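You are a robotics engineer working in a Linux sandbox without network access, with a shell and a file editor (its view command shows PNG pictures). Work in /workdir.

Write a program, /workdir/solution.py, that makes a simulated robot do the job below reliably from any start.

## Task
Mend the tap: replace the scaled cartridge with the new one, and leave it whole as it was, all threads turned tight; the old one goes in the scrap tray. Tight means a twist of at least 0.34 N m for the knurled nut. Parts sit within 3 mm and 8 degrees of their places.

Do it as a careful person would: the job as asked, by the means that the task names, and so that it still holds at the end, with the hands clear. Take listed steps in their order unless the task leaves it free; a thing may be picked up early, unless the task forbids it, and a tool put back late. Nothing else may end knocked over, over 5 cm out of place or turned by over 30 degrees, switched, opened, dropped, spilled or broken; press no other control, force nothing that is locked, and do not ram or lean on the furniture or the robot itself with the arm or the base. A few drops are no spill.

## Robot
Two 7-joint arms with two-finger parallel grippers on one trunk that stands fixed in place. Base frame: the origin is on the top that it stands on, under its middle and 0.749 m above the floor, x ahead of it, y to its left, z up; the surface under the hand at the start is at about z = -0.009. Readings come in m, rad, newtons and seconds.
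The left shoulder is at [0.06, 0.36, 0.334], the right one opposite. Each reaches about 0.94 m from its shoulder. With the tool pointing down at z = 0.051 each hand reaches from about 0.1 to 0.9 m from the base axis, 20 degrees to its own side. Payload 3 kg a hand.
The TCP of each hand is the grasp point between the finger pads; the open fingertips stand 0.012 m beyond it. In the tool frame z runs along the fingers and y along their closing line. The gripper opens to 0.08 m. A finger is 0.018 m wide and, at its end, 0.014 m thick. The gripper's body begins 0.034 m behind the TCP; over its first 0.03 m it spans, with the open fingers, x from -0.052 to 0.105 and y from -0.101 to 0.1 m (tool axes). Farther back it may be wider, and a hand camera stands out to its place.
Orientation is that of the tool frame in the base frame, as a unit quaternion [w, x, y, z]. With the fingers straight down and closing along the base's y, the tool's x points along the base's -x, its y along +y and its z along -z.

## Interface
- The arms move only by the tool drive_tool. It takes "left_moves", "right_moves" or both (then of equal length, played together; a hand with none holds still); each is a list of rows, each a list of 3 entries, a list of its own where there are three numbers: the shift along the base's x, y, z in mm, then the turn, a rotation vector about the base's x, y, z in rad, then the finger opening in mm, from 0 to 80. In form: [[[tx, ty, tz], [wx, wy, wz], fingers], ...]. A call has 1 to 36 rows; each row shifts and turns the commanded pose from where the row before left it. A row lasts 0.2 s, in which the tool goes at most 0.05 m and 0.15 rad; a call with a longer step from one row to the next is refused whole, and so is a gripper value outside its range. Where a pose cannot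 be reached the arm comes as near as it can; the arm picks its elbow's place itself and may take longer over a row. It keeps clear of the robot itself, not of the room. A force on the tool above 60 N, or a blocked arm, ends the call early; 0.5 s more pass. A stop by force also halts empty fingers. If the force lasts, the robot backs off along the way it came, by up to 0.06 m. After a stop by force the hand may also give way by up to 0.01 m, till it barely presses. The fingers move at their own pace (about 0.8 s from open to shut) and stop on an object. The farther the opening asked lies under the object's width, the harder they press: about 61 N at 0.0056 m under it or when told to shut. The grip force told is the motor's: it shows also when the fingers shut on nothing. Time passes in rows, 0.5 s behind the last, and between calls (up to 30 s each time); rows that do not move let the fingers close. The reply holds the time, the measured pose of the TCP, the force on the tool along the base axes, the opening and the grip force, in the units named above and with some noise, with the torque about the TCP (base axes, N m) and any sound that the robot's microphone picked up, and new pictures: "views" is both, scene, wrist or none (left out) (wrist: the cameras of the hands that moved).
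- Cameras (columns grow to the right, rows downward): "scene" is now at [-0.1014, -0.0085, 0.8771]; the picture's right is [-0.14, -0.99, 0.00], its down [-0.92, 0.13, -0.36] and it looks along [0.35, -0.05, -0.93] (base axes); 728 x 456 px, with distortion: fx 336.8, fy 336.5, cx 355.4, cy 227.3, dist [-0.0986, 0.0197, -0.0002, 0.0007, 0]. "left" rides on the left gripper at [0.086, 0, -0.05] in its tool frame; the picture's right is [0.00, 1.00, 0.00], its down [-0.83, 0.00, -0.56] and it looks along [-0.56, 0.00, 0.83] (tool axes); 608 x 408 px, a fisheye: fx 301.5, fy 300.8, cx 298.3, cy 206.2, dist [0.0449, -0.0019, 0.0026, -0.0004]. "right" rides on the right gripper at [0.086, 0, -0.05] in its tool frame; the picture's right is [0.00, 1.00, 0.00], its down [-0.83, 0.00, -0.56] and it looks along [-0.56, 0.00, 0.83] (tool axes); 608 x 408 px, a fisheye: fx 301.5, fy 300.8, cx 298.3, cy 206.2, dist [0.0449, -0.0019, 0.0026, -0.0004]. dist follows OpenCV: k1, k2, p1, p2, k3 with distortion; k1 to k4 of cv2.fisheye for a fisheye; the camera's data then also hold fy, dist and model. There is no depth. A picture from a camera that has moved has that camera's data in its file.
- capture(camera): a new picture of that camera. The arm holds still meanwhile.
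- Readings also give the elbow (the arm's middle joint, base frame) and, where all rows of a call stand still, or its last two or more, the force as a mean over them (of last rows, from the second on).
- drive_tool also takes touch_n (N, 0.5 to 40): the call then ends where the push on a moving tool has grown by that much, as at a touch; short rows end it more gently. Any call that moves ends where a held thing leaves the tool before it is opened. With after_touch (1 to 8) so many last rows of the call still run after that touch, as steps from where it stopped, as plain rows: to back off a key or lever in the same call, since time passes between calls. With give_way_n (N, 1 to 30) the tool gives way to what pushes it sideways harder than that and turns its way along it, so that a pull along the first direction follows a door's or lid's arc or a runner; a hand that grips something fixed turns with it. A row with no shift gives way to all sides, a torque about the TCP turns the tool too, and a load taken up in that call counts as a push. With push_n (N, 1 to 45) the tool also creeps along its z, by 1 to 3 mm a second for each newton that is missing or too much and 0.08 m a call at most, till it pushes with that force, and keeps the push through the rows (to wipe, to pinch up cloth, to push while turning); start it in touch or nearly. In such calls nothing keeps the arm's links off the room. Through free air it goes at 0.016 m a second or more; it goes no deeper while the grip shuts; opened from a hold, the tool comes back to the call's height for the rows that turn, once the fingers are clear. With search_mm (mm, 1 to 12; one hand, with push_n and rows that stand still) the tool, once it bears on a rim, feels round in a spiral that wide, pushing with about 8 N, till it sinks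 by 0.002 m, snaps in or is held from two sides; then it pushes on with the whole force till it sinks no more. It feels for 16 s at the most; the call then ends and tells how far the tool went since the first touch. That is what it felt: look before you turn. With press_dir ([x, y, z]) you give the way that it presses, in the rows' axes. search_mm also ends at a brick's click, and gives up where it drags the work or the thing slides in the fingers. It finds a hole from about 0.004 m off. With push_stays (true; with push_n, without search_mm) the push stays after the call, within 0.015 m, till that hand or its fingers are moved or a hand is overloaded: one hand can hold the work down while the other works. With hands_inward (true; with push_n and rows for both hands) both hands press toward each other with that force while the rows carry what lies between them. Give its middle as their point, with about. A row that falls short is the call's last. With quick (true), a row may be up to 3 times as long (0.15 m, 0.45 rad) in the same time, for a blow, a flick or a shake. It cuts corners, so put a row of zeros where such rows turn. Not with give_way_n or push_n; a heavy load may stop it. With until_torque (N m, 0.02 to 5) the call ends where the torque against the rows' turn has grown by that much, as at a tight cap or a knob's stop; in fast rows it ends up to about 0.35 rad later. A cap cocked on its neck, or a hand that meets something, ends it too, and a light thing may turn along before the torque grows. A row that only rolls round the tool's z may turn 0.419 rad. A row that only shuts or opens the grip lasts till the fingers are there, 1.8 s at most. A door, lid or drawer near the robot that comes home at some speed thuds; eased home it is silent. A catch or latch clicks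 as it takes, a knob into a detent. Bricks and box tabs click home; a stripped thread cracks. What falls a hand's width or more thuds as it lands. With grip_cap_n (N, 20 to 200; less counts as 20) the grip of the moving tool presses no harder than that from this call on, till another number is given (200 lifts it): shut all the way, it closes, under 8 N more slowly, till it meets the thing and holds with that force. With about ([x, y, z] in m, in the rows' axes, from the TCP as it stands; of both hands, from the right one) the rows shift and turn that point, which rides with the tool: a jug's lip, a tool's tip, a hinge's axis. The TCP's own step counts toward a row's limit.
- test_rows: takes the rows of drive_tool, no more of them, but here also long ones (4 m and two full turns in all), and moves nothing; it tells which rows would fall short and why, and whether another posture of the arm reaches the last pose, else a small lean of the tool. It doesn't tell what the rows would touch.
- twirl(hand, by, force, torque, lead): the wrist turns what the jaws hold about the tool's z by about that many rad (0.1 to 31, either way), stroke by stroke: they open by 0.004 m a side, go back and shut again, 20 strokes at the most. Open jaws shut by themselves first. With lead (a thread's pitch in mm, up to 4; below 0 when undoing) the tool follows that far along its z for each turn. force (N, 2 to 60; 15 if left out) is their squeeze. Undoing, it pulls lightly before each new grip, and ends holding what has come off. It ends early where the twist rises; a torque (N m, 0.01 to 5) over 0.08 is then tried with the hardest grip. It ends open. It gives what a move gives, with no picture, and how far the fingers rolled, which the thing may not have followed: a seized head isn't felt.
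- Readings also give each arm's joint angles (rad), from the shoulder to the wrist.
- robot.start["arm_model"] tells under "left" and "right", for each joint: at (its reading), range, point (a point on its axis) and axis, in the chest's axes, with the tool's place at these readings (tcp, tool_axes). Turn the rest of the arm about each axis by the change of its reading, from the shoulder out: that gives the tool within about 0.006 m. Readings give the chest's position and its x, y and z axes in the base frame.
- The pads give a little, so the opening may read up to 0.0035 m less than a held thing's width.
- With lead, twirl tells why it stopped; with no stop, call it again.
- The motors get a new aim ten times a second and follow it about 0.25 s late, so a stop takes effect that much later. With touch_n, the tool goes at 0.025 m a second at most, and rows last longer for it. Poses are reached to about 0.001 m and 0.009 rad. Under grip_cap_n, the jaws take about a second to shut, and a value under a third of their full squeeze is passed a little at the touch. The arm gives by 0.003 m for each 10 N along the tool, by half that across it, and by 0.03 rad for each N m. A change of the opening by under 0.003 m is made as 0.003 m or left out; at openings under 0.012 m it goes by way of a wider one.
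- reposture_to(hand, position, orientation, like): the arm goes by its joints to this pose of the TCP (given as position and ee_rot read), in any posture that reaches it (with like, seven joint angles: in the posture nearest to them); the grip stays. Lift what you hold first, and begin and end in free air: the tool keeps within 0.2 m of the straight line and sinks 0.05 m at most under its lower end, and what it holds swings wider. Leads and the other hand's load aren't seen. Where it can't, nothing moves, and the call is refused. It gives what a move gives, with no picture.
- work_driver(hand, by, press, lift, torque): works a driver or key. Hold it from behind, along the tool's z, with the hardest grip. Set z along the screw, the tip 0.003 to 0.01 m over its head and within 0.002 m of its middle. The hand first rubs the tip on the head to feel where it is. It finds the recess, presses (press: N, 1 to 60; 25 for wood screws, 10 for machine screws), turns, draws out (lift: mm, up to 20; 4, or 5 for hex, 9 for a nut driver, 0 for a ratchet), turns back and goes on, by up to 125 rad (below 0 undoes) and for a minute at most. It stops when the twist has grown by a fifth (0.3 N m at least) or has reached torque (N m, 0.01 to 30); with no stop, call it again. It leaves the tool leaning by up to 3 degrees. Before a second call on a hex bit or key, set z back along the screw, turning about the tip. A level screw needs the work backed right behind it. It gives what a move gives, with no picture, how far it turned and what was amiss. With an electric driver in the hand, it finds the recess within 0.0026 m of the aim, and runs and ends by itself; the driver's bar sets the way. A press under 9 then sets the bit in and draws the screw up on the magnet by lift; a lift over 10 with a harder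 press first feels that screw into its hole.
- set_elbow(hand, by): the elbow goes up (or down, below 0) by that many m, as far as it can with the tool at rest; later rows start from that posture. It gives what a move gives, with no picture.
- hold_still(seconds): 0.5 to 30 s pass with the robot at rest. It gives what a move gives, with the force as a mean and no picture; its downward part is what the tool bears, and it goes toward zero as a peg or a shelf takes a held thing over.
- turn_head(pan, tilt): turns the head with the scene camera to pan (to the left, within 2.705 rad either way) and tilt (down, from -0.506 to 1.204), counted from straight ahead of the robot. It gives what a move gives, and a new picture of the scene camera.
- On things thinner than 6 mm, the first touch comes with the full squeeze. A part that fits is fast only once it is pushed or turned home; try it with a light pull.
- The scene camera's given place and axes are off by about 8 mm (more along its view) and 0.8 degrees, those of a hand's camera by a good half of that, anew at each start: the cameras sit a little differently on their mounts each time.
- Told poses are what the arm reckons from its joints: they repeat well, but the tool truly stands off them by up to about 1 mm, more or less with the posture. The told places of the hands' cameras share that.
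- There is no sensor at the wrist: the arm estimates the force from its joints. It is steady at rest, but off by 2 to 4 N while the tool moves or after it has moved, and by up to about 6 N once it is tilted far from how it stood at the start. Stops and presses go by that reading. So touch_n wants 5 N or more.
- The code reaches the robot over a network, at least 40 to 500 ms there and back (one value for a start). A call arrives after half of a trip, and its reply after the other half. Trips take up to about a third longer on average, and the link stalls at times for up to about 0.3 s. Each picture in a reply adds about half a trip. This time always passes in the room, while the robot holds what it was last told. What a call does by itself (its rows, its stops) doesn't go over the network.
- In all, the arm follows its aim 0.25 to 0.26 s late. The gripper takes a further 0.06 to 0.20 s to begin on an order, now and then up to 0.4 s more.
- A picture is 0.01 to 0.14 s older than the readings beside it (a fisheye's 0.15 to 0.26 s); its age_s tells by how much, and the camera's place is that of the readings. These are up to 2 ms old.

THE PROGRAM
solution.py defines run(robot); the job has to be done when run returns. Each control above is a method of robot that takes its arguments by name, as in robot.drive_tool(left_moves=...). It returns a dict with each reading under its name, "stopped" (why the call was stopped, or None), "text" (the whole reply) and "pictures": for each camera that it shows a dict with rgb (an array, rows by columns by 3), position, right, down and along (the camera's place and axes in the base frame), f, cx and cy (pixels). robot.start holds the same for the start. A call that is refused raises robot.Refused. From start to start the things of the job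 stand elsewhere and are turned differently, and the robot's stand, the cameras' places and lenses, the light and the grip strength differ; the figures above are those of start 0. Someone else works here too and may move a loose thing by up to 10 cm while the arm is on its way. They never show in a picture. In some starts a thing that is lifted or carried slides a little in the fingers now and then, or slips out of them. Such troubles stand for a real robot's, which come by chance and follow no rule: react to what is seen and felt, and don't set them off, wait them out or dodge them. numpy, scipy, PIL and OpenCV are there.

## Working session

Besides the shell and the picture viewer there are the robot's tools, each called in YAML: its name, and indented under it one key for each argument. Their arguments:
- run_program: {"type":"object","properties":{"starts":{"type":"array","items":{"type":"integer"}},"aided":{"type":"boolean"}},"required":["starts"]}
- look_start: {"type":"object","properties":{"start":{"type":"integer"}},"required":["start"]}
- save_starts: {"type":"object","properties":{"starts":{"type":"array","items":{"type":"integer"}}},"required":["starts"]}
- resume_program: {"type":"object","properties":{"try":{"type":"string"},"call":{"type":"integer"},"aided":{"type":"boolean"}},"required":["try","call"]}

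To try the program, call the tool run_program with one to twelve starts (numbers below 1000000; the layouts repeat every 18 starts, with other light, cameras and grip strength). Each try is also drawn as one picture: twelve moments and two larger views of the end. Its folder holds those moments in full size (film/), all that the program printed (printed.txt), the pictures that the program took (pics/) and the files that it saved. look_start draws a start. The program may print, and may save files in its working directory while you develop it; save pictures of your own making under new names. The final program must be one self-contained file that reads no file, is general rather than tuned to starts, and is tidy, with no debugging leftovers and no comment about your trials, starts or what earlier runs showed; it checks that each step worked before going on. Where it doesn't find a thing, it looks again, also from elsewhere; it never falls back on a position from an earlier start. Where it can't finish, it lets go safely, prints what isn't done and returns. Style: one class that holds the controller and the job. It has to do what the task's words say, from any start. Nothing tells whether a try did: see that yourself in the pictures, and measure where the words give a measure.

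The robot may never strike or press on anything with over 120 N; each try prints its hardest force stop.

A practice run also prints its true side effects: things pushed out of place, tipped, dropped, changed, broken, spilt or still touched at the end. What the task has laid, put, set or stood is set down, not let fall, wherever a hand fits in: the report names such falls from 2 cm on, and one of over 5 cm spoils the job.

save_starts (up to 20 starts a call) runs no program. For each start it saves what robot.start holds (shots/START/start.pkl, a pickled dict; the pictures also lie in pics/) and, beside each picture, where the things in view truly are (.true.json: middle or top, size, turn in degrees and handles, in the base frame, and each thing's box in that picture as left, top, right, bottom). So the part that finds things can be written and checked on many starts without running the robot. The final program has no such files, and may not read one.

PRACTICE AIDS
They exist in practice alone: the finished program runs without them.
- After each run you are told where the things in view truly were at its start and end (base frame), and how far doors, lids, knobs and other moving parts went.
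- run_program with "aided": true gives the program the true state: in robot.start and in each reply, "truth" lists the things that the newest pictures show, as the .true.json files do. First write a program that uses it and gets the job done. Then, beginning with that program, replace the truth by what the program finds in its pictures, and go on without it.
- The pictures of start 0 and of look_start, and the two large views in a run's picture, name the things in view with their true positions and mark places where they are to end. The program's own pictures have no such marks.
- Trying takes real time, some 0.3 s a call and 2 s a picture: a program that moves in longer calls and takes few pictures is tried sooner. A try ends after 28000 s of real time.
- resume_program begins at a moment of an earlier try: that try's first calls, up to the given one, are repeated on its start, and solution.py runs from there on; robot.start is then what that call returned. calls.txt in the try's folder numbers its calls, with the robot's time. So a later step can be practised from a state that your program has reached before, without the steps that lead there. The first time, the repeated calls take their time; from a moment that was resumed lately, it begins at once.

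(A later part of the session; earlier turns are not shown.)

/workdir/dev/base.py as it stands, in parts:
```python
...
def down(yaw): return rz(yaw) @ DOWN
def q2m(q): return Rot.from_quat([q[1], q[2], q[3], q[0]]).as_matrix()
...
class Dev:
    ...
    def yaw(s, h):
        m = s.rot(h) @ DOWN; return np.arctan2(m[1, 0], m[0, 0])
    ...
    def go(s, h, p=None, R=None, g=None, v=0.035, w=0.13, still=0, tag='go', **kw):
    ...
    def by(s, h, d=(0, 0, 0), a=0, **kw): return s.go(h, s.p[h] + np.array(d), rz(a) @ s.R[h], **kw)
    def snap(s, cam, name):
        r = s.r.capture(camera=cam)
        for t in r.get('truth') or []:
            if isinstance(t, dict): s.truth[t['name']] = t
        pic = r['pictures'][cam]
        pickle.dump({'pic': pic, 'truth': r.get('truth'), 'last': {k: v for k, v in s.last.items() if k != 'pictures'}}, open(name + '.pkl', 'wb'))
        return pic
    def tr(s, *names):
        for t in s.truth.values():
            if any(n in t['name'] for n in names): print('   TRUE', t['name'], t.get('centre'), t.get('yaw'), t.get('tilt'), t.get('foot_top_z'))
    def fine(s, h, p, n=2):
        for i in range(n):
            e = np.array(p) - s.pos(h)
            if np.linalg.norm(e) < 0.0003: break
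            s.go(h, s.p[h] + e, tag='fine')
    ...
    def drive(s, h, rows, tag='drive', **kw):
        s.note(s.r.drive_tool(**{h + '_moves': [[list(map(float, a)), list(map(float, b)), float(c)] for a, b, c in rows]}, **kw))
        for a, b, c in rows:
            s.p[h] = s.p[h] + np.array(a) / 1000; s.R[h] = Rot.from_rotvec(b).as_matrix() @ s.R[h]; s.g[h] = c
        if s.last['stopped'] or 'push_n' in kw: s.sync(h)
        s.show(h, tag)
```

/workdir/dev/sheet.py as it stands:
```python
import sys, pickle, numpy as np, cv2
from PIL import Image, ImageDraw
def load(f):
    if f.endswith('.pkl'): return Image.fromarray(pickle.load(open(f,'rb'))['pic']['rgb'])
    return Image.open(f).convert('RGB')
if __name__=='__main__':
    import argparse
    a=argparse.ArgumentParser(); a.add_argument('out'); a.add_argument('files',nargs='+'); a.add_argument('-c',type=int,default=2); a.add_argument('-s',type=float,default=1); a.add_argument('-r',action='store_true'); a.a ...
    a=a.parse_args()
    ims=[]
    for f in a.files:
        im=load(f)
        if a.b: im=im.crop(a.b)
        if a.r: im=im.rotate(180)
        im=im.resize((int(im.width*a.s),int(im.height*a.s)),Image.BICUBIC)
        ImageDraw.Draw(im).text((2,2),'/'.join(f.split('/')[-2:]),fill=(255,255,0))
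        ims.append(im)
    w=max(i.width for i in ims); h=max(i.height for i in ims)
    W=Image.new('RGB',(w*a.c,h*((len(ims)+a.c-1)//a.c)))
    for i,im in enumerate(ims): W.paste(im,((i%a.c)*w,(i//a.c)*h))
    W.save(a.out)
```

resume_program:
  try: "012_start1"
  call: 257
  aided: true

```text
start 1: the program ran to its end; ended at 657 s after 198 calls; force stops 0; side effects: mt nut is still touched; mt new is still touched; picture: runs/013_start1/film.png
truly, at the start (base frame, m): new cartridge middle [0.193, 0.189, 0.029], turned 167.0 degrees; tap lever middle [0.263, 0.049, 0.147], turned -99.0 degrees; dome cover middle [0.269, 0.082, 0.106], turned -99.0 degrees; scrap top [0.203, -0.19, -0.005], turned -98.0 degrees; mixer tap leaflet middle [0.597, 0.141, 0.121], turned -86.0 degrees
truly, at the end (base frame, m): new cartridge middle [0.269, 0.082, 0.111], turned 77.0 degrees; tap lever middle [0.396, 0.237, 0.008], turned -100.0 degrees; knurled nut middle [0.269, 0.082, 0.1], turned -5.0 degrees; dome cover middle [0.422, 0.1, 0.013], turned -99.0 degrees; scaled cartridge middle [0.342, -0.079, 0.029], turned -99.0 degrees; scrap top [0.203, -0.19, -0.005], turned -98.0 degrees; scrap tray middle [0.203, -0.19, 0.004], turned -98.0 degrees; mixer tap leaflet middle [0.597, 0.141, 0.121], turned -86.0 degrees
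 23.4 [0.37, 0.21, 0.16] 0.25
tight t 596.8 [0.2686 0.0829 0.116 ] yaw 19.0 F [-1.6, -2.0, 0.4] T [0.25, -0.4, 0.16] w 0.0465 49.6 []
torque 19.0 [0.16, 0.12, 0.04] 0.11
tight t 600.4 [0.2686 0.0829 0.116 ] yaw 15.1 F [1.8, -3.0, -0.5] T [0.71, -0.11, -0.07] w 0.0465 49.4 []
torque 15.1 [-0.07, -0.01, 0.0] -0.03
tight t 604.0 [0.2686 0.0828 0.116 ] yaw 10.9 F [-0.4, -3.7, 1.8] T [0.48, -0.33, -0.04] w 0.0465 49.6 []
torque 10.9 [-0.04, -0.01, 0.02] -0.01
tight t 607.5 [0.2686 0.0828 0.116 ] yaw 7.3 F [-1.4, -4.0, -1.0] T [0.88, 0.09, 0.24] w 0.0465 49.6 []
torque 7.3 [0.24, 0.2, 0.15] 0.2
tight t 611.1 [0.2686 0.0828 0.116 ] yaw 3.1 F [0.4, -4.3, 3.2] T [0.11, -0.23, 0.05] w 0.0465 49.1 []
torque 3.1 [0.05, -0.09, -0.09] -0.04
tight t 614.7 [0.2686 0.0828 0.116 ] yaw -0.8 F [0.3, -1.2, -0.8] T [0.74, -0.1, 0.33] w 0.0465 49.4 []
torque -0.8 [0.33, 0.26, 0.26] 0.28
tight t 618.3 [0.2686 0.0828 0.116 ] yaw -4.9 F [0.2, -2.0, 2.0] T [-0.38, -0.15, 0.1] w 0.0465 49.1 []
torque -4.9 [0.1, -0.06, -0.07] -0.01
tight t 621.9 [0.2686 0.0828 0.116 ] yaw -8.7 F [0.6, -1.8, 1.6] T [-0.36, -0.02, 0.18] w 0.0465 49.2 []
torque -8.7 [0.18, 0.12, 0.17] 0.16
tight t 625.5 [0.2686 0.0828 0.116 ] yaw -12.9 F [0.8, 0.0, 0.2] T [-0.29, -0.22, 0.14] w 0.0465 49.1 []
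torque -12.9 [0.14, 0.08, 0.11] 0.11
tight t 629.1 [0.2686 0.0828 0.116 ] yaw -16.8 F [-1.4, -6.3, 1.8] T [0.75, -0.18, 0.21] w 0.0465 49.1 []
torque -16.8 [0.21, 0.03, 0.02] 0.09
tight t 632.6 [0.2686 0.0828 0.116 ] yaw -20.9 F [-1.8, -6.4, 2.0] T [1.01, -0.11, 0.15] w 0.0462 49.0 []
torque -20.9 [0.15, 0.05, -0.05] 0.05
tight t 636.3 [0.2686 0.0827 0.116 ] yaw -24.7 F [0.2, 0.1, -0.5] T [-0.86, -0.02, 0.2] w 0.0462 48.5 []
torque -24.7 [0.2, -0.03, -0.11] 0.02
tight t 639.9 [0.2686 0.0827 0.116 ] yaw -28.9 F [2.1, 0.8, -0.1] T [-1.05, 0.51, 0.05] w 0.0462 49.1 []
torque -28.9 [0.05, -0.1, 0.13] 0.03
tight t 643.5 [0.2686 0.0827 0.116 ] yaw -32.8 F [-2.8, -6.9, 0.5] T [1.75, -1.08, 0.3] w 0.0462 49.3 []
torque -32.8 [0.3, 0.09, -0.05] 0.11
tight t 647.0 [0.2686 0.0827 0.116 ] yaw -36.4 F [2.0, 0.8, -0.1] T [-0.62, 0.49, 0.24] w 0.0462 48.7 []
torque -36.4 [0.24, 0.11, 0.26] 0.2
tight t 650.6 [0.2686 0.0827 0.116 ] yaw -40.2 F [2.2, -0.9, -1.6] T [1.4, -1.11, 0.3] w 0.0462 48.8 []
torque -40.2 [0.3, 0.3, 0.04] 0.21
tight t 654.1 [0.2686 0.0826 0.116 ] yaw -44.0 F [0.4, -0.2, -1.7] T [1.42, -1.6, 0.39] w 0.0462 49.2 []
torque -44.0 [0.39, 0.13, 0.23] 0.25
   TRUE knurled nut [0.269, 0.082, 0.1] -5.0 0 [0.086, 0.113]
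```

```bash
cd /workdir; grep -E "^(ins|screw|torque)|TRUE|heard" runs/013_start1/printed.txt | cut -c1-170 | head -80; tail -1 runs/013_start1/calls.txt
```

```text
   TRUE new cartridge [0.268, 0.082, 0.145] 81.0 0 [0.106, 0.183]
ins t 399.1 [0.2684 0.0821 0.1598] yaw -8.8 F [1.3, -2.0, -0.3] T [0.19, 0.08, 0.18] w 0.0096 50.3 []
ins t 401.1 [0.2684 0.0824 0.15  ] yaw -8.8 F [-1.1, -2.4, -0.2] T [0.44, -0.15, 0.07] w 0.0096 50.3 []
ins t 402.9 [0.2683 0.0822 0.1414] yaw -9.3 F [-0.9, -2.5, -0.6] T [0.16, -0.12, 0.12] w 0.0096 50.2 []
ins t 404.7 [0.269  0.0823 0.1368] yaw -9.3 F [-0.5, -1.8, -0.7] T [0.1, -0.16, 0.16] w 0.0096 49.9 ['stopped in row 5 (right hand): the force on the tool changed by as m
   TRUE new cartridge [0.269, 0.082, 0.112] 81.0 0 [0.073, 0.15]
   TRUE new cartridge [0.268, 0.082, 0.112] 81.0 0 [0.073, 0.15]
   TRUE knurled nut [0.27, 0.082, 0.162] 21.0 0 [0.148, 0.175]
ins t 443.6 [0.2689 0.0834 0.1604] yaw 160.1 F [-0.1, -0.9, -1.1] T [0.25, -0.22, 0.11] w 0.0465 49.3 []
ins t 446.1 [0.2685 0.0827 0.1451] yaw 160.2 F [0.4, -2.1, -0.9] T [0.33, -0.02, 0.16] w 0.0465 49.7 []
ins t 448.0 [0.2688 0.0826 0.1344] yaw 160.1 F [0.4, -2.0, -0.1] T [0.23, 0.02, 0.3] w 0.0465 50.0 []
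ins t 449.6 [0.2685 0.0833 0.1283] yaw 160.1 F [-1.6, -1.6, -0.5] T [0.17, -0.21, 0.08] w 0.0465 49.7 []
ins t 451.3 [0.2673 0.083  0.1226] yaw 160.2 F [-4.2, -3.6, 2.2] T [0.39, -0.2, -0.05] w 0.0465 49.6 ['stopped in row 5 (right hand): the force on the tool changed by as 
   TRUE knurled nut [0.269, 0.082, 0.104] 22.0 0 [0.091, 0.118]
screw t 458.3 [0.2698 0.0828 0.122 ] yaw 9.9 F [-0.9, -2.9, 5.1] T [0.26, -0.05, 0.0] w 0.0465 49.3 []
   TRUE knurled nut [0.269, 0.082, 0.104] -129.0 0 [0.09, 0.117]
screw t 468.7 [0.2684 0.0828 0.1206] yaw 10.1 F [-0.6, -1.0, 0.6] T [0.05, -0.08, 0.07] w 0.0465 49.7 []
   TRUE knurled nut [0.269, 0.082, 0.103] 81.0 0 [0.089, 0.117]
screw t 477.1 [0.2686 0.0828 0.1201] yaw 10.0 F [-0.7, -3.8, 2.9] T [0.33, -0.04, 0.08] w 0.0465 48.7 []
   TRUE knurled nut [0.269, 0.082, 0.102] -69.0 0 [0.089, 0.116]
screw t 487.2 [0.2684 0.0826 0.1186] yaw 9.9 F [-1.5, -4.6, 2.6] T [0.56, -0.25, 0.14] w 0.0465 49.4 []
   TRUE knurled nut [0.269, 0.082, 0.102] 140.0 0 [0.088, 0.115]
screw t 497.2 [0.2685 0.0828 0.1169] yaw 10.1 F [-1.0, -2.8, -1.0] T [1.1, 0.03, 0.12] w 0.0462 49.4 []
   TRUE knurled nut [0.269, 0.082, 0.101] -10.0 0 [0.088, 0.115]
screw t 505.5 [0.269  0.0826 0.1161] yaw 9.8 F [-0.6, -3.3, 2.8] T [0.3, -0.01, 0.11] w 0.0469 49.4 []
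   TRUE knurled nut [0.269, 0.082, 0.101] -160.0 0 [0.087, 0.114]
screw t 512.0 [0.2684 0.0829 0.116 ] yaw 115.2 F [-0.5, -0.8, -1.0] T [0.28, -0.2, 0.15] w 0.0465 49.8 ['stopped in row 5 (right hand): the torque grew by the amount aske
   TRUE knurled nut [0.269, 0.082, 0.1] 154.0 0 [0.087, 0.114]
torque 111.0 [-0.03, 0.04, -0.03] -0.01
torque 107.4 [0.11, 0.06, -0.04] 0.04
torque 103.5 [0.01, -0.06, 0.0] -0.02
torque 99.3 [-0.02, 0.02, -0.03] -0.01
torque 95.4 [0.36, 0.24, 0.16] 0.25
torque 91.3 [0.2, 0.14, 0.04] 0.13
torque 87.7 [0.24, 0.15, -0.05] 0.11
torque 83.4 [0.16, 0.1, 0.18] 0.15
torque 79.3 [0.05, 0.02, 0.05] 0.04
torque 75.0 [0.08, -0.04, -0.03] 0.0
torque 71.3 [0.06, -0.08, -0.04] -0.02
torque 67.4 [-0.01, -0.12, -0.02] -0.05
torque 63.3 [0.15, -0.01, 0.08] 0.07
torque 59.3 [0.18, 0.01, -0.05] 0.05
torque 55.5 [0.25, -0.04, 0.17] 0.13
torque 51.2 [0.32, 0.33, 0.21] 0.29
torque 47.4 [0.21, 0.04, 0.2] 0.15
torque 43.3 [0.08, -0.15, -0.07] -0.05
torque 39.4 [0.23, 0.08, 0.26] 0.19
torque 35.4 [0.34, 0.19, -0.02] 0.17
torque 31.2 [0.35, 0.2, 0.21] 0.25
torque 27.5 [0.21, 0.02, 0.12] 0.12
torque 23.4 [0.37, 0.21, 0.16] 0.25
torque 19.0 [0.16, 0.12, 0.04] 0.11
torque 15.1 [-0.07, -0.01, 0.0] -0.03
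torque 10.9 [-0.04, -0.01, 0.02] -0.01
torque 7.3 [0.24, 0.2, 0.15] 0.2
torque 3.1 [0.05, -0.09, -0.09] -0.04
torque -0.8 [0.33, 0.26, 0.26] 0.28
torque -4.9 [0.1, -0.06, -0.07] -0.01
torque -8.7 [0.18, 0.12, 0.17] 0.16
torque -12.9 [0.14, 0.08, 0.11] 0.11
torque -16.8 [0.21, 0.03, 0.02] 0.09
torque -20.9 [0.15, 0.05, -0.05] 0.05
torque -24.7 [0.2, -0.03, -0.11] 0.02
torque -28.9 [0.05, -0.1, 0.13] 0.03
torque -32.8 [0.3, 0.09, -0.05] 0.11
torque -36.4 [0.24, 0.11, 0.26] 0.2
torque -40.2 [0.3, 0.3, 0.04] 0.21
torque -44.0 [0.39, 0.13, 0.23] 0.25
   TRUE knurled nut [0.269, 0.082, 0.1] -5.0 0 [0.086, 0.113]
455 657.0 s capture
```

```bash
cd /workdir
cat > dev/e11.py <<'EOF'
def run(robot):
    d = Dev(robot); h = 'right'
    tap = np.array([0.2686, 0.0826]); Y = np.radians(81); R = down(Y); Z = [0, 0, 0]
    d.go(h, g=58); d.go(h, [*tap, 0.1178], down(np.radians(60)), w=0.149); d.go(h, R=down(np.radians(170)), w=0.4); d.fine(h, [*tap, 0.1178])
    print('free', [robot.hold_still(seconds=0.5)['right_wrist_torque'][2] for k in range(12)])
    print('cap', [robot.capture(camera='right').keys()])
    d.drive(h, [[Z, Z, 0]], grip_cap_n=200)
    for i in range(36):
        d.drive(h, [[[0, 0, -0.02], [0, 0, -0.14 if i < 8 else -0.06], 0]], tag='tight')
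        t = [d.last['right_wrist_torque'][2]] + [robot.hold_still(seconds=0.5)['right_wrist_torque'][2] for k in range(2)]
        d.snap(h, 'x')
        print('torque', round(np.degrees(d.yaw(h)), 1), round(np.degrees(np.arctan2(-d.R[h][1, 0], -d.R[h][0, 0])), 1), t, round(np.mean(t), 2), d.truth['knurled nut']['yaw'], d.truth['new cartridge']['yaw'])
        if np.mean(t) > 1.3: break
    d.go(h, g=58)
    d.snap(h, 'nut_tight'); d.tr('nut')
EOF
cat dev/base.py dev/e11.py > solution.py
```

```text
(no output)
```

resume_program:
  try: "013_start1"
  call: 455
  aided: true

```text
start 1: the program ran to its end; ended at 748 s after 81 calls; force stops 0; side effects: none; picture: runs/014_start1/film.png
truly, at the start (base frame, m): new cartridge middle [0.193, 0.189, 0.029], turned 167.0 degrees; tap lever middle [0.263, 0.049, 0.147], turned -99.0 degrees; dome cover middle [0.269, 0.082, 0.106], turned -99.0 degrees; scrap top [0.203, -0.19, -0.005], turned -98.0 degrees; mixer tap leaflet middle [0.597, 0.141, 0.121], turned -86.0 degrees
truly, at the end (base frame, m): new cartridge middle [0.269, 0.082, 0.111], turned 77.0 degrees; scald stop ring middle [0.421, -0.02, -0.005], turned -99.0 degrees; tap lever middle [0.396, 0.237, 0.008], turned -100.0 degrees; knurled nut middle [0.269, 0.082, 0.1], turned -28.0 degrees; dome cover middle [0.422, 0.1, 0.013], turned -99.0 degrees; scaled cartridge middle [0.342, -0.079, 0.029], turned -99.0 degrees; scrap top [0.203, -0.19, -0.005], turned -98.0 degrees; scrap tray middle [0.203, -0.19, 0.004], turned -98.0 degrees; mixer tap leaflet middle [0.597, 0.141, 0.121], turned -86.0 degrees
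1172] yaw 164.0 F [-0.2, -5.9, 6.2] T [-0.53, 0.24, 1.04] w 0.0462 49.9 []
torque 164.0 162.0 [1.04, 0.86, 0.54] 0.81 -11.0 77.0
tight t 688.3 [0.2683 0.0826 0.1165] yaw 156.6 F [-1.5, -2.7, -0.9] T [0.84, -0.53, 1.58] w 0.0462 50.4 []
torque 156.6 154.0 [1.58, 0.97, 0.3] 0.95 -18.0 77.0
tight t 692.3 [0.2682 0.0828 0.1164] yaw 148.6 F [-2.4, -2.8, 0.3] T [-0.05, 0.24, 1.57] w 0.0469 50.2 []
torque 148.6 145.9 [1.57, 0.64, 0.45] 0.89 -20.0 77.0
tight t 696.5 [0.2686 0.0825 0.1169] yaw 140.0 F [1.1, -2.1, -0.8] T [-0.39, 0.36, 1.2] w 0.0465 49.9 []
torque 140.0 137.9 [1.2, 0.68, 0.36] 0.75 -20.0 77.0
tight t 701.4 [0.2682 0.0832 0.1169] yaw 132.4 F [-1.1, -3.2, 1.1] T [0.31, -0.13, 1.58] w 0.0462 49.3 []
torque 132.4 129.9 [1.58, 1.07, 0.89] 1.18 -22.0 77.0
tight t 705.3 [0.2686 0.0827 0.1171] yaw 124.5 F [1.3, -2.7, -1.1] T [0.02, -0.26, 1.72] w 0.0465 49.8 []
torque 124.5 121.9 [1.72, 1.04, -0.01] 0.92 -22.0 77.0
tight t 709.4 [0.2683 0.0834 0.1172] yaw 116.6 F [1.0, -1.2, -0.7] T [0.21, 0.13, 1.68] w 0.0465 50.2 []
torque 116.6 113.9 [1.68, 1.4, 0.82] 1.3 -23.0 77.0
tight t 713.4 [0.2685 0.083  0.1174] yaw 108.2 F [0.3, 0.3, -2.6] T [0.3, -0.27, 1.4] w 0.0465 49.7 []
torque 108.2 105.8 [1.4, 1.14, 0.91] 1.15 -24.0 77.0
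tight t 717.6 [0.2684 0.0832 0.1176] yaw 105.2 F [2.4, -0.6, 1.1] T [0.18, 0.08, 1.48] w 0.0465 50.1 []
torque 105.2 102.4 [1.48, 0.52, 0.88] 0.96 -24.0 77.0
tight t 721.6 [0.2685 0.0828 0.118 ] yaw 101.4 F [-0.2, -0.2, 1.5] T [0.15, 0.42, 1.47] w 0.0465 50.0 []
torque 101.4 99.0 [1.47, 1.13, 0.75] 1.12 -25.0 77.0
tight t 725.8 [0.2684 0.0827 0.1179] yaw 98.0 F [0.9, -0.9, -1.5] T [0.15, 0.17, 1.64] w 0.0462 50.2 []
torque 98.0 95.5 [1.64, 1.19, 0.11] 0.98 -25.0 77.0
tight t 729.9 [0.2686 0.0829 0.1181] yaw 94.3 F [-0.3, 1.3, -0.2] T [0.09, -0.27, 1.18] w 0.0459 49.5 []
torque 94.3 92.1 [1.18, 0.75, -0.06] 0.62 -26.0 77.0
tight t 733.9 [0.2685 0.0827 0.1179] yaw 91.0 F [-0.4, -1.0, -0.5] T [0.13, 0.14, 1.44] w 0.0462 49.4 []
torque 91.0 88.6 [1.44, 0.97, 0.71] 1.04 -26.0 77.0
tight t 737.9 [0.2685 0.0829 0.118 ] yaw 88.2 F [0.5, 1.0, 0.5] T [0.2, -0.14, 1.55] w 0.0462 49.6 []
torque 88.2 85.2 [1.55, 1.35, 0.46] 1.12 -27.0 77.0
tight t 742.1 [0.2686 0.0833 0.1181] yaw 84.7 F [2.5, -0.2, -0.2] T [0.02, 0.03, 1.77] w 0.0462 50.4 []
torque 84.7 81.8 [1.77, 1.41, 1.16] 1.45 -28.0 77.0
go t 747.5 [0.2688 0.0835 0.1169] yaw 81.6 F [-0.5, -1.5, 2.2] T [0.41, 0.1, 0.08] w 0.0584 0.1 []
   TRUE knurled nut [0.269, 0.082, 0.1] -28.0 0 [0.086, 0.113]
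```

```bash
cd /workdir; grep -E "^(free|cap|torque)|TRUE|heard" runs/014_start1/printed.txt | cut -c1-170 | head -80; tail -1 runs/014_start1/calls.txt
```

```text
free [0.12, 0.13, 0.12, 0.12, 0.13, 0.13, 0.13, 0.13, 0.13, 0.12, 0.13, 0.12]
cap [dict_keys(['stopped', 'text', 'taken', 'truth', 'pictures'])]
torque 164.0 162.0 [1.04, 0.86, 0.54] 0.81 -11.0 77.0
torque 156.6 154.0 [1.58, 0.97, 0.3] 0.95 -18.0 77.0
torque 148.6 145.9 [1.57, 0.64, 0.45] 0.89 -20.0 77.0
torque 140.0 137.9 [1.2, 0.68, 0.36] 0.75 -20.0 77.0
torque 132.4 129.9 [1.58, 1.07, 0.89] 1.18 -22.0 77.0
torque 124.5 121.9 [1.72, 1.04, -0.01] 0.92 -22.0 77.0
torque 116.6 113.9 [1.68, 1.4, 0.82] 1.3 -23.0 77.0
torque 108.2 105.8 [1.4, 1.14, 0.91] 1.15 -24.0 77.0
torque 105.2 102.4 [1.48, 0.52, 0.88] 0.96 -24.0 77.0
torque 101.4 99.0 [1.47, 1.13, 0.75] 1.12 -25.0 77.0
torque 98.0 95.5 [1.64, 1.19, 0.11] 0.98 -25.0 77.0
torque 94.3 92.1 [1.18, 0.75, -0.06] 0.62 -26.0 77.0
torque 91.0 88.6 [1.44, 0.97, 0.71] 1.04 -26.0 77.0
torque 88.2 85.2 [1.55, 1.35, 0.46] 1.12 -27.0 77.0
torque 84.7 81.8 [1.77, 1.41, 1.16] 1.45 -28.0 77.0
   TRUE knurled nut [0.269, 0.082, 0.1] -28.0 0 [0.086, 0.113]
536 747.8 s capture
```

```bash
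cd /workdir
cat > dev/e12.py <<'EOF'
def run(robot):
    d = Dev(robot); h = 'right'
    tap = np.array([0.2686, 0.0826]); Y = np.radians(81); R = down(Y); Z = [0, 0, 0]
    def fetch(xy, z, g, cap, name, R=R):
        d.go(h, [*d.p[h][:2], 0.2]); d.go(h, [*xy, 0.2], R, g=g); d.go(h, [*xy, z + 0.02]); d.go(h, [*xy, z], v=0.01); d.fine(h, [*xy, z], 1); d.go(h, g=0, grip_cap_n=cap); d.snap(h, name + '_grip2'); d.go(h, [*xy, 0.2]); d.go(h, [*tap, 0.2], R)
    def trial(off, a, z0, z1, name, n=8):
        d.go(h, [*d.p[h][:2], z0], v=0.01); d.go(h, [*(tap + off), z0], down(Y + np.radians(a))); d.fine(h, [*(tap + off), z0], 1)
        d.go(h, [*d.p[h][:2], z1], touch_n=n, v=0.002, tag='ins %s %s %s' % (name, off, a))
    fetch([0.421, -0.0198], 0.004, 50, 20, 'rin')
    for off in ([0.002, 0], [0, 0.001], [0, 0]): trial(off, 0, 0.14, 0.122, 'ring')
    d.snap(h, 'rin_in'); d.tr('ring'); d.go(h, g=50); d.go(h, [*tap, 0.18]); d.snap(h, 'rin_done'); d.tr('ring')
    fetch([0.4215, 0.1], 0.0255, 75, 30, 'dom')
    for off in ([0.003, 0], [0, 0.0015], [0, 0]): trial(off, 0, 0.155, 0.116, 'dome', 6)
    d.snap(h, 'dom_in'); d.tr('dome')
    for i in range(3): d.by(h, [0, 0, -0.001], still=2, tag='ins push')
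    d.go(h, g=75); d.go(h, [*tap, 0.18]); d.snap(h, 'dom_done'); d.tr('dome')
    fetch([0.401, 0.2705], 0.009, 70, 200, 'lev', down(np.radians(80)))
    for off, a in (([0.002, 0], -4), ([0, 0], 4), ([0, 0], 0), ([0, 0], -4)): trial(off, a, 0.175, 0.155, 'lever'); d.snap(h, 'x'); d.tr('lever', 'new')
    d.go(h, [*d.p[h][:2], 0.14], touch_n=12, v=0.002, tag='ins'); d.snap(h, 'lev_in'); d.tr('lever', 'new')
    for i in range(3): d.by(h, [0, 0, -0.002], still=2, tag='ins push')
    d.snap(h, 'x'); d.tr('lever', 'new')
    d.by(h, [0, 0, 0.005], a=np.radians(4), still=2, tag='ins turn');  d.snap(h, 'x'); d.tr('lever', 'new')
    d.go(h, g=70); d.go(h, [*tap, 0.2]); d.snap(h, 'lev_done'); d.tr('lever', 'new', 'dome')
EOF
cat dev/base.py dev/e12.py > solution.py
```

```text
(no output)
```

resume_program:
  try: "014_start1"
  call: 536
  aided: true

```text
start 1: the program ran to its end; ended at 876 s after 93 calls; force stops 0; side effects: none; picture: runs/015_start1/film.png
truly, at the start (base frame, m): new cartridge middle [0.193, 0.189, 0.029], turned 167.0 degrees; tap lever middle [0.263, 0.049, 0.147], turned -99.0 degrees; dome cover middle [0.269, 0.082, 0.106], turned -99.0 degrees; scrap top [0.203, -0.19, -0.005], turned -98.0 degrees; mixer tap leaflet middle [0.597, 0.141, 0.121], turned -86.0 degrees
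truly, at the end (base frame, m): tap lever middle [0.262, 0.049, 0.147], turned -103.0 degrees; dome cover middle [0.269, 0.082, 0.106], turned -99.0 degrees; scaled cartridge middle [0.342, -0.079, 0.029], turned -99.0 degrees; scrap top [0.203, -0.19, -0.005], turned -98.0 degrees; scrap tray middle [0.203, -0.19, 0.004], turned -98.0 degrees; mixer tap leaflet middle [0.597, 0.141, 0.121], turned -86.0 degrees
-2.1, -0.9] T [0.27, 0.16, 0.01] w 0.0422 49.3 []
ins lever [0, 0] 0 t 856.7 [0.2687 0.0818 0.1636] yaw 81.0 F [-1.3, -3.4, 1.8] T [0.37, -0.19, -0.09] w 0.0422 49.6 ['stopped in row 9 (right hand): the force on the tool changed by as much as was asked; the commanded pose now l']
   TRUE new cartridge [0.269, 0.082, 0.111] 77.0 0 [0.073, 0.15]
   TRUE tap lever [0.264, 0.049, 0.163] -98.0 1 [0.145, 0.18]
go t 858.4 [0.2684 0.0828 0.175 ] yaw 81.0 F [1.1, -2.2, -2.5] T [0.3, 0.04, 0.03] w 0.0422 49.1 []
go t 859.4 [0.2687 0.0828 0.1747] yaw 77.0 F [0.1, -2.5, -0.9] T [0.29, -0.01, 0.23] w 0.0422 48.8 []
fine t 860.4 [0.2687 0.0828 0.1755] yaw 77.1 F [-0.6, -1.6, -0.3] T [0.08, -0.12, 0.13] w 0.0422 49.1 []
ins lever [0, 0] -4 t 862.9 [0.2682 0.0827 0.1643] yaw 77.1 F [0.0, -3.5, 0.2] T [0.38, -0.08, 0.12] w 0.0419 49.2 ['stopped in row 9 (right hand): the force on the tool changed by as much as was asked; the commanded pose now l']
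   TRUE new cartridge [0.269, 0.082, 0.111] 77.0 0 [0.073, 0.15]
   TRUE tap lever [0.262, 0.05, 0.163] -102.0 1 [0.145, 0.181]
ins t 864.9 [0.2683 0.0826 0.164 ] yaw 76.9 F [-0.5, -3.3, -0.5] T [0.18, -0.07, 0.01] w 0.0419 48.1 ['stopped in row 3 (right hand): the force on the tool changed by as much as was asked; the commanded pose now l']
   TRUE new cartridge [0.269, 0.082, 0.111] 77.0 0 [0.073, 0.15]
   TRUE tap lever [0.262, 0.05, 0.163] -102.0 1 [0.145, 0.181]
ins push t 866.7 [0.2683 0.0826 0.1639] yaw 76.8 F [-1.4, -8.5, 5.3] T [0.1, -0.08, -0.02] w 0.0419 49.1 []
ins push t 868.1 [0.2686 0.0823 0.1635] yaw 76.8 F [-1.8, -9.4, 7.9] T [0.08, -0.1, -0.03] w 0.0419 49.3 []
ins push t 869.5 [0.2687 0.0823 0.1579] yaw 76.9 F [1.9, -5.5, 0.8] T [0.26, -0.04, -0.23] w 0.0419 48.8 []
   TRUE new cartridge [0.269, 0.082, 0.111] 77.0 0 [0.073, 0.15]
   TRUE tap lever [0.262, 0.05, 0.157] -102.0 1 [0.14, 0.175]
ins turn t 871.4 [0.2686 0.0819 0.1601] yaw 79.6 F [1.6, -3.3, -11.2] T [-0.04, -0.25, -0.77] w 0.0419 48.9 []
   TRUE new cartridge [0.269, 0.082, 0.111] 77.0 0 [0.073, 0.15]
   TRUE tap lever [0.264, 0.049, 0.159] -99.0 0 [0.142, 0.177]
go t 874.1 [0.2686 0.0819 0.1602] yaw 79.5 F [0.0, -0.9, -1.6] T [0.13, -0.05, 0.12] w 0.07 0.1 []
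go t 875.3 [0.2682 0.0831 0.2004] yaw 81.0 F [-2.4, 0.0, -0.2] T [-0.02, -0.22, -0.22] w 0.07 0.0 []
   TRUE new cartridge [0.269, 0.082, 0.111] 77.0 0 [0.073, 0.15]
   TRUE tap lever [0.262, 0.049, 0.147] -103.0 2 [0.127, 0.166]
   TRUE dome cover [0.269, 0.082, 0.106] -99.0 0 [0.084, 0.129]
```

```bash
cd /workdir; grep -E "^(ins)|TRUE|heard" runs/015_start1/printed.txt | sed 's/(right hand).*by as much[^]]*\x27/../' | cut -c1-190 | head -80; tail -1 runs/015_start1/calls.txt
```

```text
ins ring [0.002, 0] 0 t 768.2 [0.2697 0.0825 0.133 ] yaw 81.2 F [-2.1, 0.4, 1.0] T [0.44, 0.06, 0.01] w 0.0323 19.7 ['stopped in row 7 ..]
ins ring [0, 0.001] 0 t 773.3 [0.269  0.0834 0.1324] yaw 80.7 F [0.4, -1.6, -0.2] T [0.25, 0.03, 0.05] w 0.0323 19.6 ['stopped in row 7 ..]
ins ring [0, 0] 0 t 779.3 [0.2695 0.0828 0.1268] yaw 81.2 F [-0.2, -0.9, 1.1] T [0.26, -0.12, 0.05] w 0.0323 19.3 ['stopped in row 10 ..]
   TRUE scald stop ring [0.269, 0.082, 0.118] -99.0 0 [0.113, 0.122]
   TRUE scald stop ring [0.269, 0.082, 0.118] -99.0 0 [0.113, 0.122]
ins dome [0.003, 0] 0 t 801.8 [0.2717 0.0825 0.1484] yaw 80.9 F [-1.8, -1.9, -0.5] T [0.33, -0.01, 0.04] w 0.0512 31.7 ['stopped in row 6 ..]
ins dome [0, 0.0015] 0 t 808.5 [0.2683 0.0832 0.1295] yaw 80.8 F [1.3, -2.6, -0.2] T [0.25, 0.0, 0.03] w 0.0512 32.2 ['stopped in row 15 ..]
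ins dome [0, 0] 0 t 816.8 [0.2684 0.0829 0.1188] yaw 81.2 F [-1.9, 0.7, -1.6] T [0.33, -0.3, 0.09] w 0.0512 32.1 ['heard: snap', 'stopped in row 20 ..]
   TRUE dome cover [0.269, 0.082, 0.106] -99.0 0 [0.084, 0.129]
ins push t 818.7 [0.2684 0.0829 0.1188] yaw 81.2 F [-1.9, 2.2, -0.2] T [0.29, -0.28, 0.07] w 0.0512 32.1 []
ins push t 820.1 [0.2684 0.0829 0.1188] yaw 81.2 F [-2.2, 1.1, 3.0] T [0.28, -0.24, 0.07] w 0.0512 32.3 []
ins push t 821.5 [0.2684 0.0829 0.1188] yaw 81.2 F [-2.8, 0.2, 5.7] T [0.25, -0.23, 0.08] w 0.0512 31.9 []
   TRUE dome cover [0.269, 0.082, 0.106] -99.0 0 [0.084, 0.129]
ins lever [0.002, 0] -4 t 844.4 [0.2709 0.0832 0.1667] yaw 76.9 F [-0.5, -2.4, 1.2] T [0.07, 0.03, 0.23] w 0.0422 49.3 ['stopped in row 7 ..]
   TRUE new cartridge [0.269, 0.082, 0.111] 77.0 0 [0.073, 0.15]
   TRUE tap lever [0.264, 0.051, 0.166] -102.0 1 [0.148, 0.183]
ins lever [0, 0] 4 t 850.5 [0.2691 0.0823 0.1645] yaw 85.1 F [-0.6, 0.3, 1.1] T [0.04, 0.03, 0.1] w 0.0422 48.6 ['stopped in row 8 ..]
   TRUE new cartridge [0.269, 0.082, 0.111] 77.0 0 [0.073, 0.15]
   TRUE tap lever [0.267, 0.049, 0.163] -94.0 1 [0.146, 0.181]
ins lever [0, 0] 0 t 856.7 [0.2687 0.0818 0.1636] yaw 81.0 F [-1.3, -3.4, 1.8] T [0.37, -0.19, -0.09] w 0.0422 49.6 ['stopped in row 9 ..]
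   TRUE new cartridge [0.269, 0.082, 0.111] 77.0 0 [0.073, 0.15]
   TRUE tap lever [0.264, 0.049, 0.163] -98.0 1 [0.145, 0.18]
ins lever [0, 0] -4 t 862.9 [0.2682 0.0827 0.1643] yaw 77.1 F [0.0, -3.5, 0.2] T [0.38, -0.08, 0.12] w 0.0419 49.2 ['stopped in row 9 ..]
   TRUE new cartridge [0.269, 0.082, 0.111] 77.0 0 [0.073, 0.15]
   TRUE tap lever [0.262, 0.05, 0.163] -102.0 1 [0.145, 0.181]
ins t 864.9 [0.2683 0.0826 0.164 ] yaw 76.9 F [-0.5, -3.3, -0.5] T [0.18, -0.07, 0.01] w 0.0419 48.1 ['stopped in row 3 ..]
   TRUE new cartridge [0.269, 0.082, 0.111] 77.0 0 [0.073, 0.15]
   TRUE tap lever [0.262, 0.05, 0.163] -102.0 1 [0.145, 0.181]
ins push t 866.7 [0.2683 0.0826 0.1639] yaw 76.8 F [-1.4, -8.5, 5.3] T [0.1, -0.08, -0.02] w 0.0419 49.1 []
ins push t 868.1 [0.2686 0.0823 0.1635] yaw 76.8 F [-1.8, -9.4, 7.9] T [0.08, -0.1, -0.03] w 0.0419 49.3 []
ins push t 869.5 [0.2687 0.0823 0.1579] yaw 76.9 F [1.9, -5.5, 0.8] T [0.26, -0.04, -0.23] w 0.0419 48.8 []
   TRUE new cartridge [0.269, 0.082, 0.111] 77.0 0 [0.073, 0.15]
   TRUE tap lever [0.262, 0.05, 0.157] -102.0 1 [0.14, 0.175]
ins turn t 871.4 [0.2686 0.0819 0.1601] yaw 79.6 F [1.6, -3.3, -11.2] T [-0.04, -0.25, -0.77] w 0.0419 48.9 []
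   TRUE new cartridge [0.269, 0.082, 0.111] 77.0 0 [0.073, 0.15]
   TRUE tap lever [0.264, 0.049, 0.159] -99.0 0 [0.142, 0.177]
   TRUE new cartridge [0.269, 0.082, 0.111] 77.0 0 [0.073, 0.15]
   TRUE tap lever [0.262, 0.049, 0.147] -103.0 2 [0.127, 0.166]
   TRUE dome cover [0.269, 0.082, 0.106] -99.0 0 [0.084, 0.129]
629 875.6 s capture
```

```bash
cd /workdir
python3 - <<'EOF'
import pickle, cv2, numpy as np
ims=[]
for g in (80,40,0):
    im=pickle.load(open(f'runs/012_start1/finger_{g}.pkl','rb'))['pic']['rgb']
    x0={80:90,40:160,0:220}[g]
    c=im[275:408,x0:x0+130]
    c=np.clip((c/255.)**0.6*300,0,255).astype(np.uint8)
    c=cv2.resize(c,None,fx=4,fy=4,interpolation=cv2.INTER_CUBIC)
    ims.append(c)
cv2.imwrite('pics/a.png',np.hstack(ims)[...,::-1])
EOF
python3 dev/sheet.py pics/b.png runs/012_start1/{far_1,lever_0,lever_2,lev_grip,lev_low,lev_off,dom_low,dom_off,dom_high,rin_up}.pkl -r -s 1 -c 5 -b 150 30 450 408
```

```text
(no output)
```

View /workdir/pics/a.png

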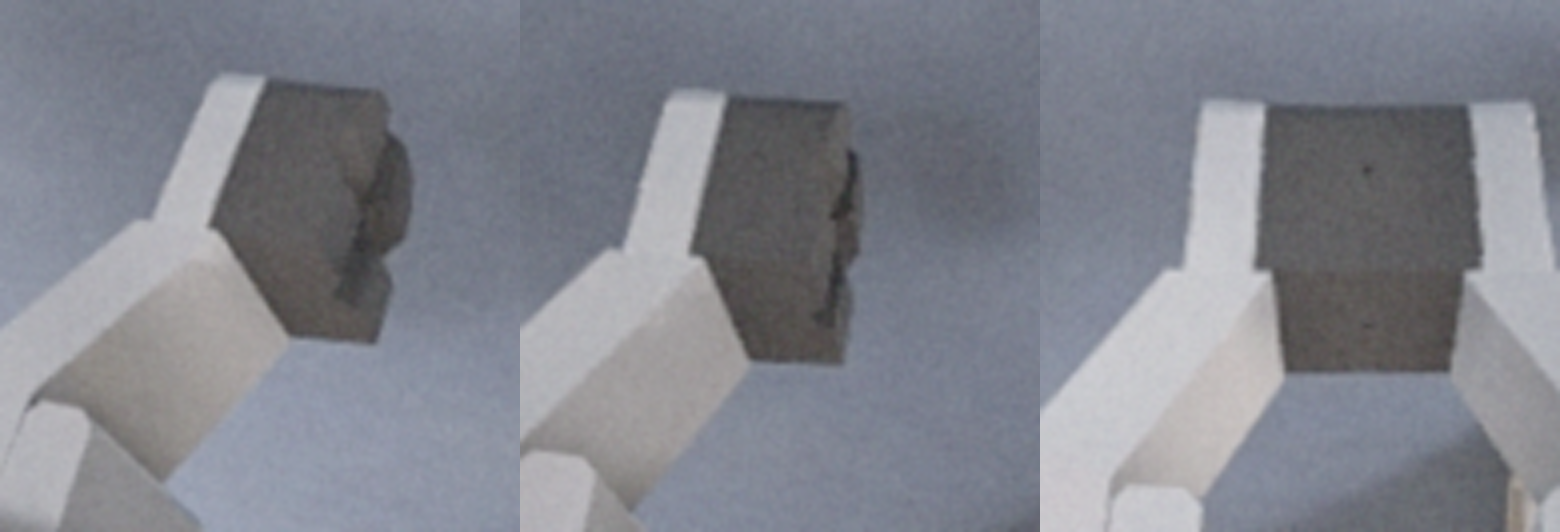

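View /workdir/pics/b.png

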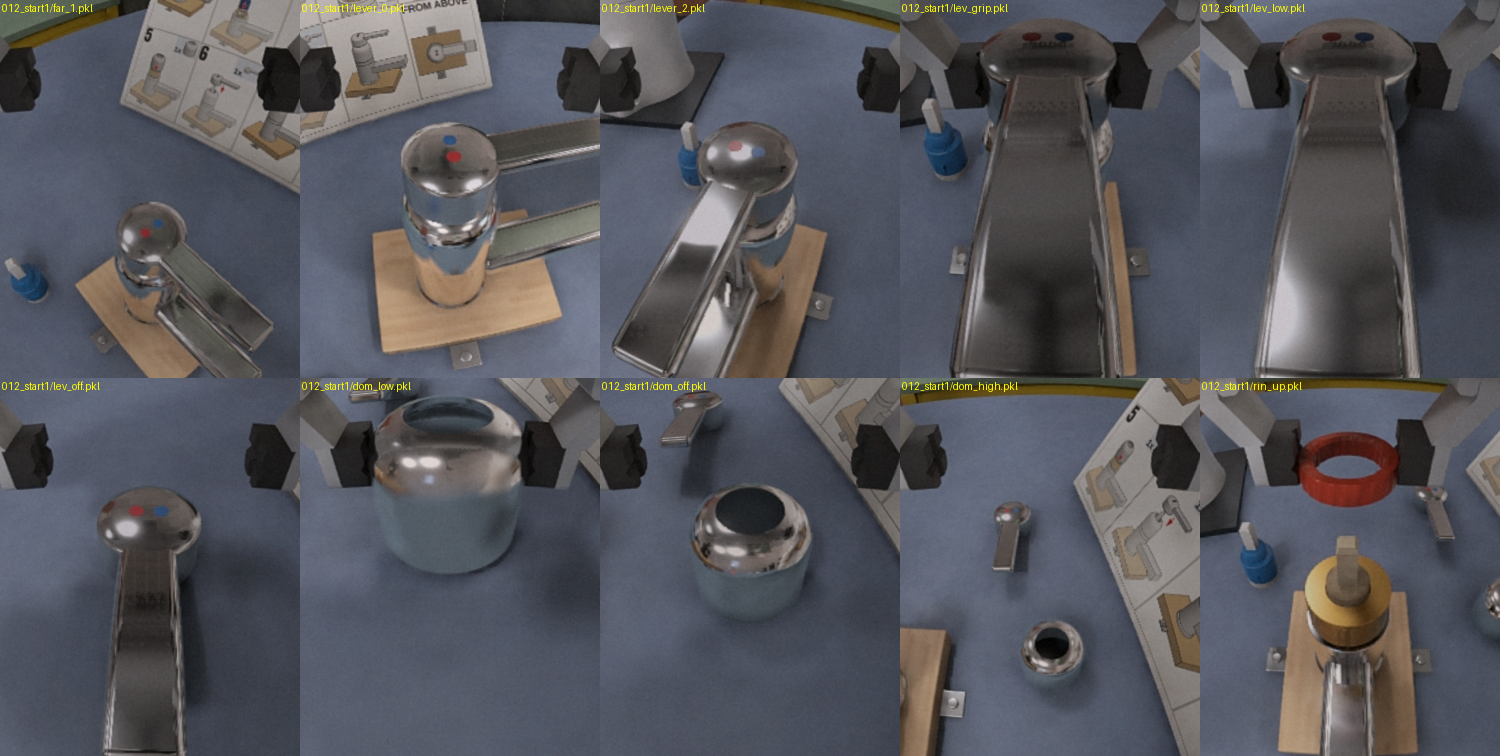

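```bash
cd /workdir; cat > dev/ba.py <<'EOF'
import pickle, glob, cv2, numpy as np, sys
from scipy.optimize import least_squares
from scipy.spatial.transform import Rotation as Rot
sys.path.insert(0,'dev'); from base import q2m
def load(f):
    d=pickle.load(open(f,'rb')); p=d['pic']
    R=np.stack([p['right'],p['down'],p['along']],1); u,s,vt=np.linalg.svd(R); p['R']=u@vt; p['last']=d['last']; p['name']=f
    return p
def rays(p,uv):
    K=np.array([[p['f'],0,p['cx']],[0,p['fy'],p['cy']],[0,0,1]])
    n=cv2.fisheye.undistortPoints(np.array(uv,float).reshape(-1,1,2),K,np.array(p['dist'])).reshape(-1,2)
    r=np.c_[n,np.ones(len(n))]; return r/np.linalg.norm(r,axis=1)[:,None]
if __name__=='__main__':
    fs=[f for n in ('far','lever','roll','dome','ring','nut','old','neck') for f in sorted(glob.glob(f'runs/012_start1/{n}_*.pkl'))]+glob.glob('runs/012_start1/*_high.pkl')+glob.glob('runs/012_start1/*_off.pkl')
    V=[load(f) for f in fs]
    M=[q2m(v['last']['right_ee_rot']).T@v['R'] for v in V]; P=[q2m(v['last']['right_ee_rot']).T@(v['position']-v['last']['right_position']) for v in V]
    print(np.mean(M,0),np.mean(P,0)*1000,np.std(P,0)*1000, V[0]['f'],V[0]['fy'],V[0]['cx'],V[0]['cy'],V[0]['dist'])
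    sift=cv2.SIFT_create(contrastThreshold=0.02,enable_precise_upscale=True)
    for v in V:
        g=cv2.cvtColor(v['rgb'],cv2.COLOR_RGB2GRAY)
        k,v['des']=sift.detectAndCompute(g,None); v['uv']=np.array([a.pt for a in k]); v['ray']=rays(v,v['uv'])
    bf=cv2.BFMatcher(); A=[];B=[];I=[];J=[]
    for i in range(len(V)):
        for j in range(i):
            if np.linalg.norm(V[i]['position']-V[j]['position'])<0.03: continue
            for m,n in bf.knnMatch(V[i]['des'],V[j]['des'],k=2):
                if m.distance<0.7*n.distance and np.linalg.norm(V[i]['uv'][m.queryIdx]-V[j]['uv'][m.trainIdx])>8:
                    A.append(V[i]['ray'][m.queryIdx]);B.append(V[j]['ray'][m.trainIdx]);I.append(i);J.append(j)
    A=np.array(A);B=np.array(B);I=np.array(I);J=np.array(J)
    Rs=np.array([v['R'] for v in V]); Ps=np.array([v['position'] for v in V])
    def res(x):
        R=Rs@Rot.from_rotvec(x[3:6]).as_matrix(); P=Ps+Rs@x[:3]
        a=np.einsum('nij,nj->ni',R[I],A); b=np.einsum('nij,nj->ni',R[J],B); t=P[J]-P[I]; t/=np.linalg.norm(t,axis=1)[:,None]
        return 300*np.sum(np.cross(a,b)*t,1)/np.sqrt(np.sum(np.cross(a,t)**2,1)+np.sum(np.cross(b,t)**2,1))
    x=np.zeros(6)
    for s in (5,1.5,0.5):
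        r=least_squares(res,x,loss='cauchy',f_scale=s,x_scale=0.001); x=r.x; e=res(x)
        print(s,x[:3]*1000,np.degrees(x[3:]),len(e),np.sum(abs(e)<1),np.median(abs(e)))
    np.save('dev/cal012.npy',x)
EOF
python3 dev/ba.py
```

```text
[[-0.0021 -0.8274 -0.5617]
 [ 1.     -0.0014 -0.0016]
 [ 0.0006 -0.5617  0.8274]] [ 86.1501   0.3221 -50.6897] [0.2123 0.2526 0.2765] 301.5 300.8 298.3 206.2 [ 0.0449 -0.0019  0.0026 -0.0004]
5 [-1.0068 -2.9729 -0.3886] [-0.6779  0.0477 -0.2757] 77917 28562 9.28190260613521
1.5 [-1.3043 -0.4441  0.4807] [-0.3093  0.1195 -0.3037] 77917 30346 9.374437543939885
0.5 [-1.3864 -0.0681  0.5339] [-0.2623  0.1359 -0.311 ] 77917 30336 9.367025031587696
```

```bash
cd /workdir; python3 - <<'EOF'
import pickle, numpy as np, sys
sys.path.insert(0,'dev'); from base import *
P=[];A=[]
for s in range(18):
    d=pickle.load(open(f'shots/{s}/start.pkl','rb'))
    for h in ('left','right'):
        p=d['pictures'][h]; T=q2m(d[h+'_ee_rot'])
        P.append(T.T@(p['position']-d[h+'_position'])*1000); A.append(np.r_[T.T@p['along'],T.T@p['right']])
    if s<5: print(p['f'],p['fy'],p['cx'],p['cy'],p['dist'], [d['pictures']['scene'][k] for k in ('f','cx','cy','dist','position')])
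print(np.mean(P,0),np.std(P,0),np.mean(A,0),np.std(A,0))
EOF
```

```text
301.5 300.8 298.3 206.2 [ 0.0449 -0.0019  0.0026 -0.0004] [336.8, 355.4, 227.3, array([-0.0986,  0.0197, -0.0002,  0.0007,  0.    ]), array([-0.1014, -0.0085,  0.8771])]
301.5 300.8 298.3 206.2 [ 0.0449 -0.0019  0.0026 -0.0004] [350.9, 355.4, 227.3, array([-0.0986,  0.0197, -0.0002,  0.0007,  0.    ]), array([-0.0993,  0.0103,  0.8787])]
301.5 300.8 298.3 206.2 [ 0.0449 -0.0019  0.0026 -0.0004] [323.8, 355.4, 227.3, array([-0.0986,  0.0197, -0.0002,  0.0007,  0.    ]), array([-0.0996, -0.0079,  0.8783])]
301.5 300.8 298.3 206.2 [ 0.0449 -0.0019  0.0026 -0.0004] [358.9, 355.4, 227.3, array([-0.0986,  0.0197, -0.0002,  0.0007,  0.    ]), array([-0.0991, -0.0021,  0.8784])]
301.5 300.8 298.3 206.2 [ 0.0449 -0.0019  0.0026 -0.0004] [414.4, 355.4, 227.3, array([-0.0986,  0.0197, -0.0002,  0.0007,  0.    ]), array([-0.1027,  0.0112,  0.8759])]
[ 86.1834   0.4362 -50.4352] [0.4879 0.2718 0.7182] [-0.5624 -0.0004  0.8269 -0.0001  1.      0.0004] [0.0009 0.0012 0.0006 0.0013 0.     0.001 ]
```

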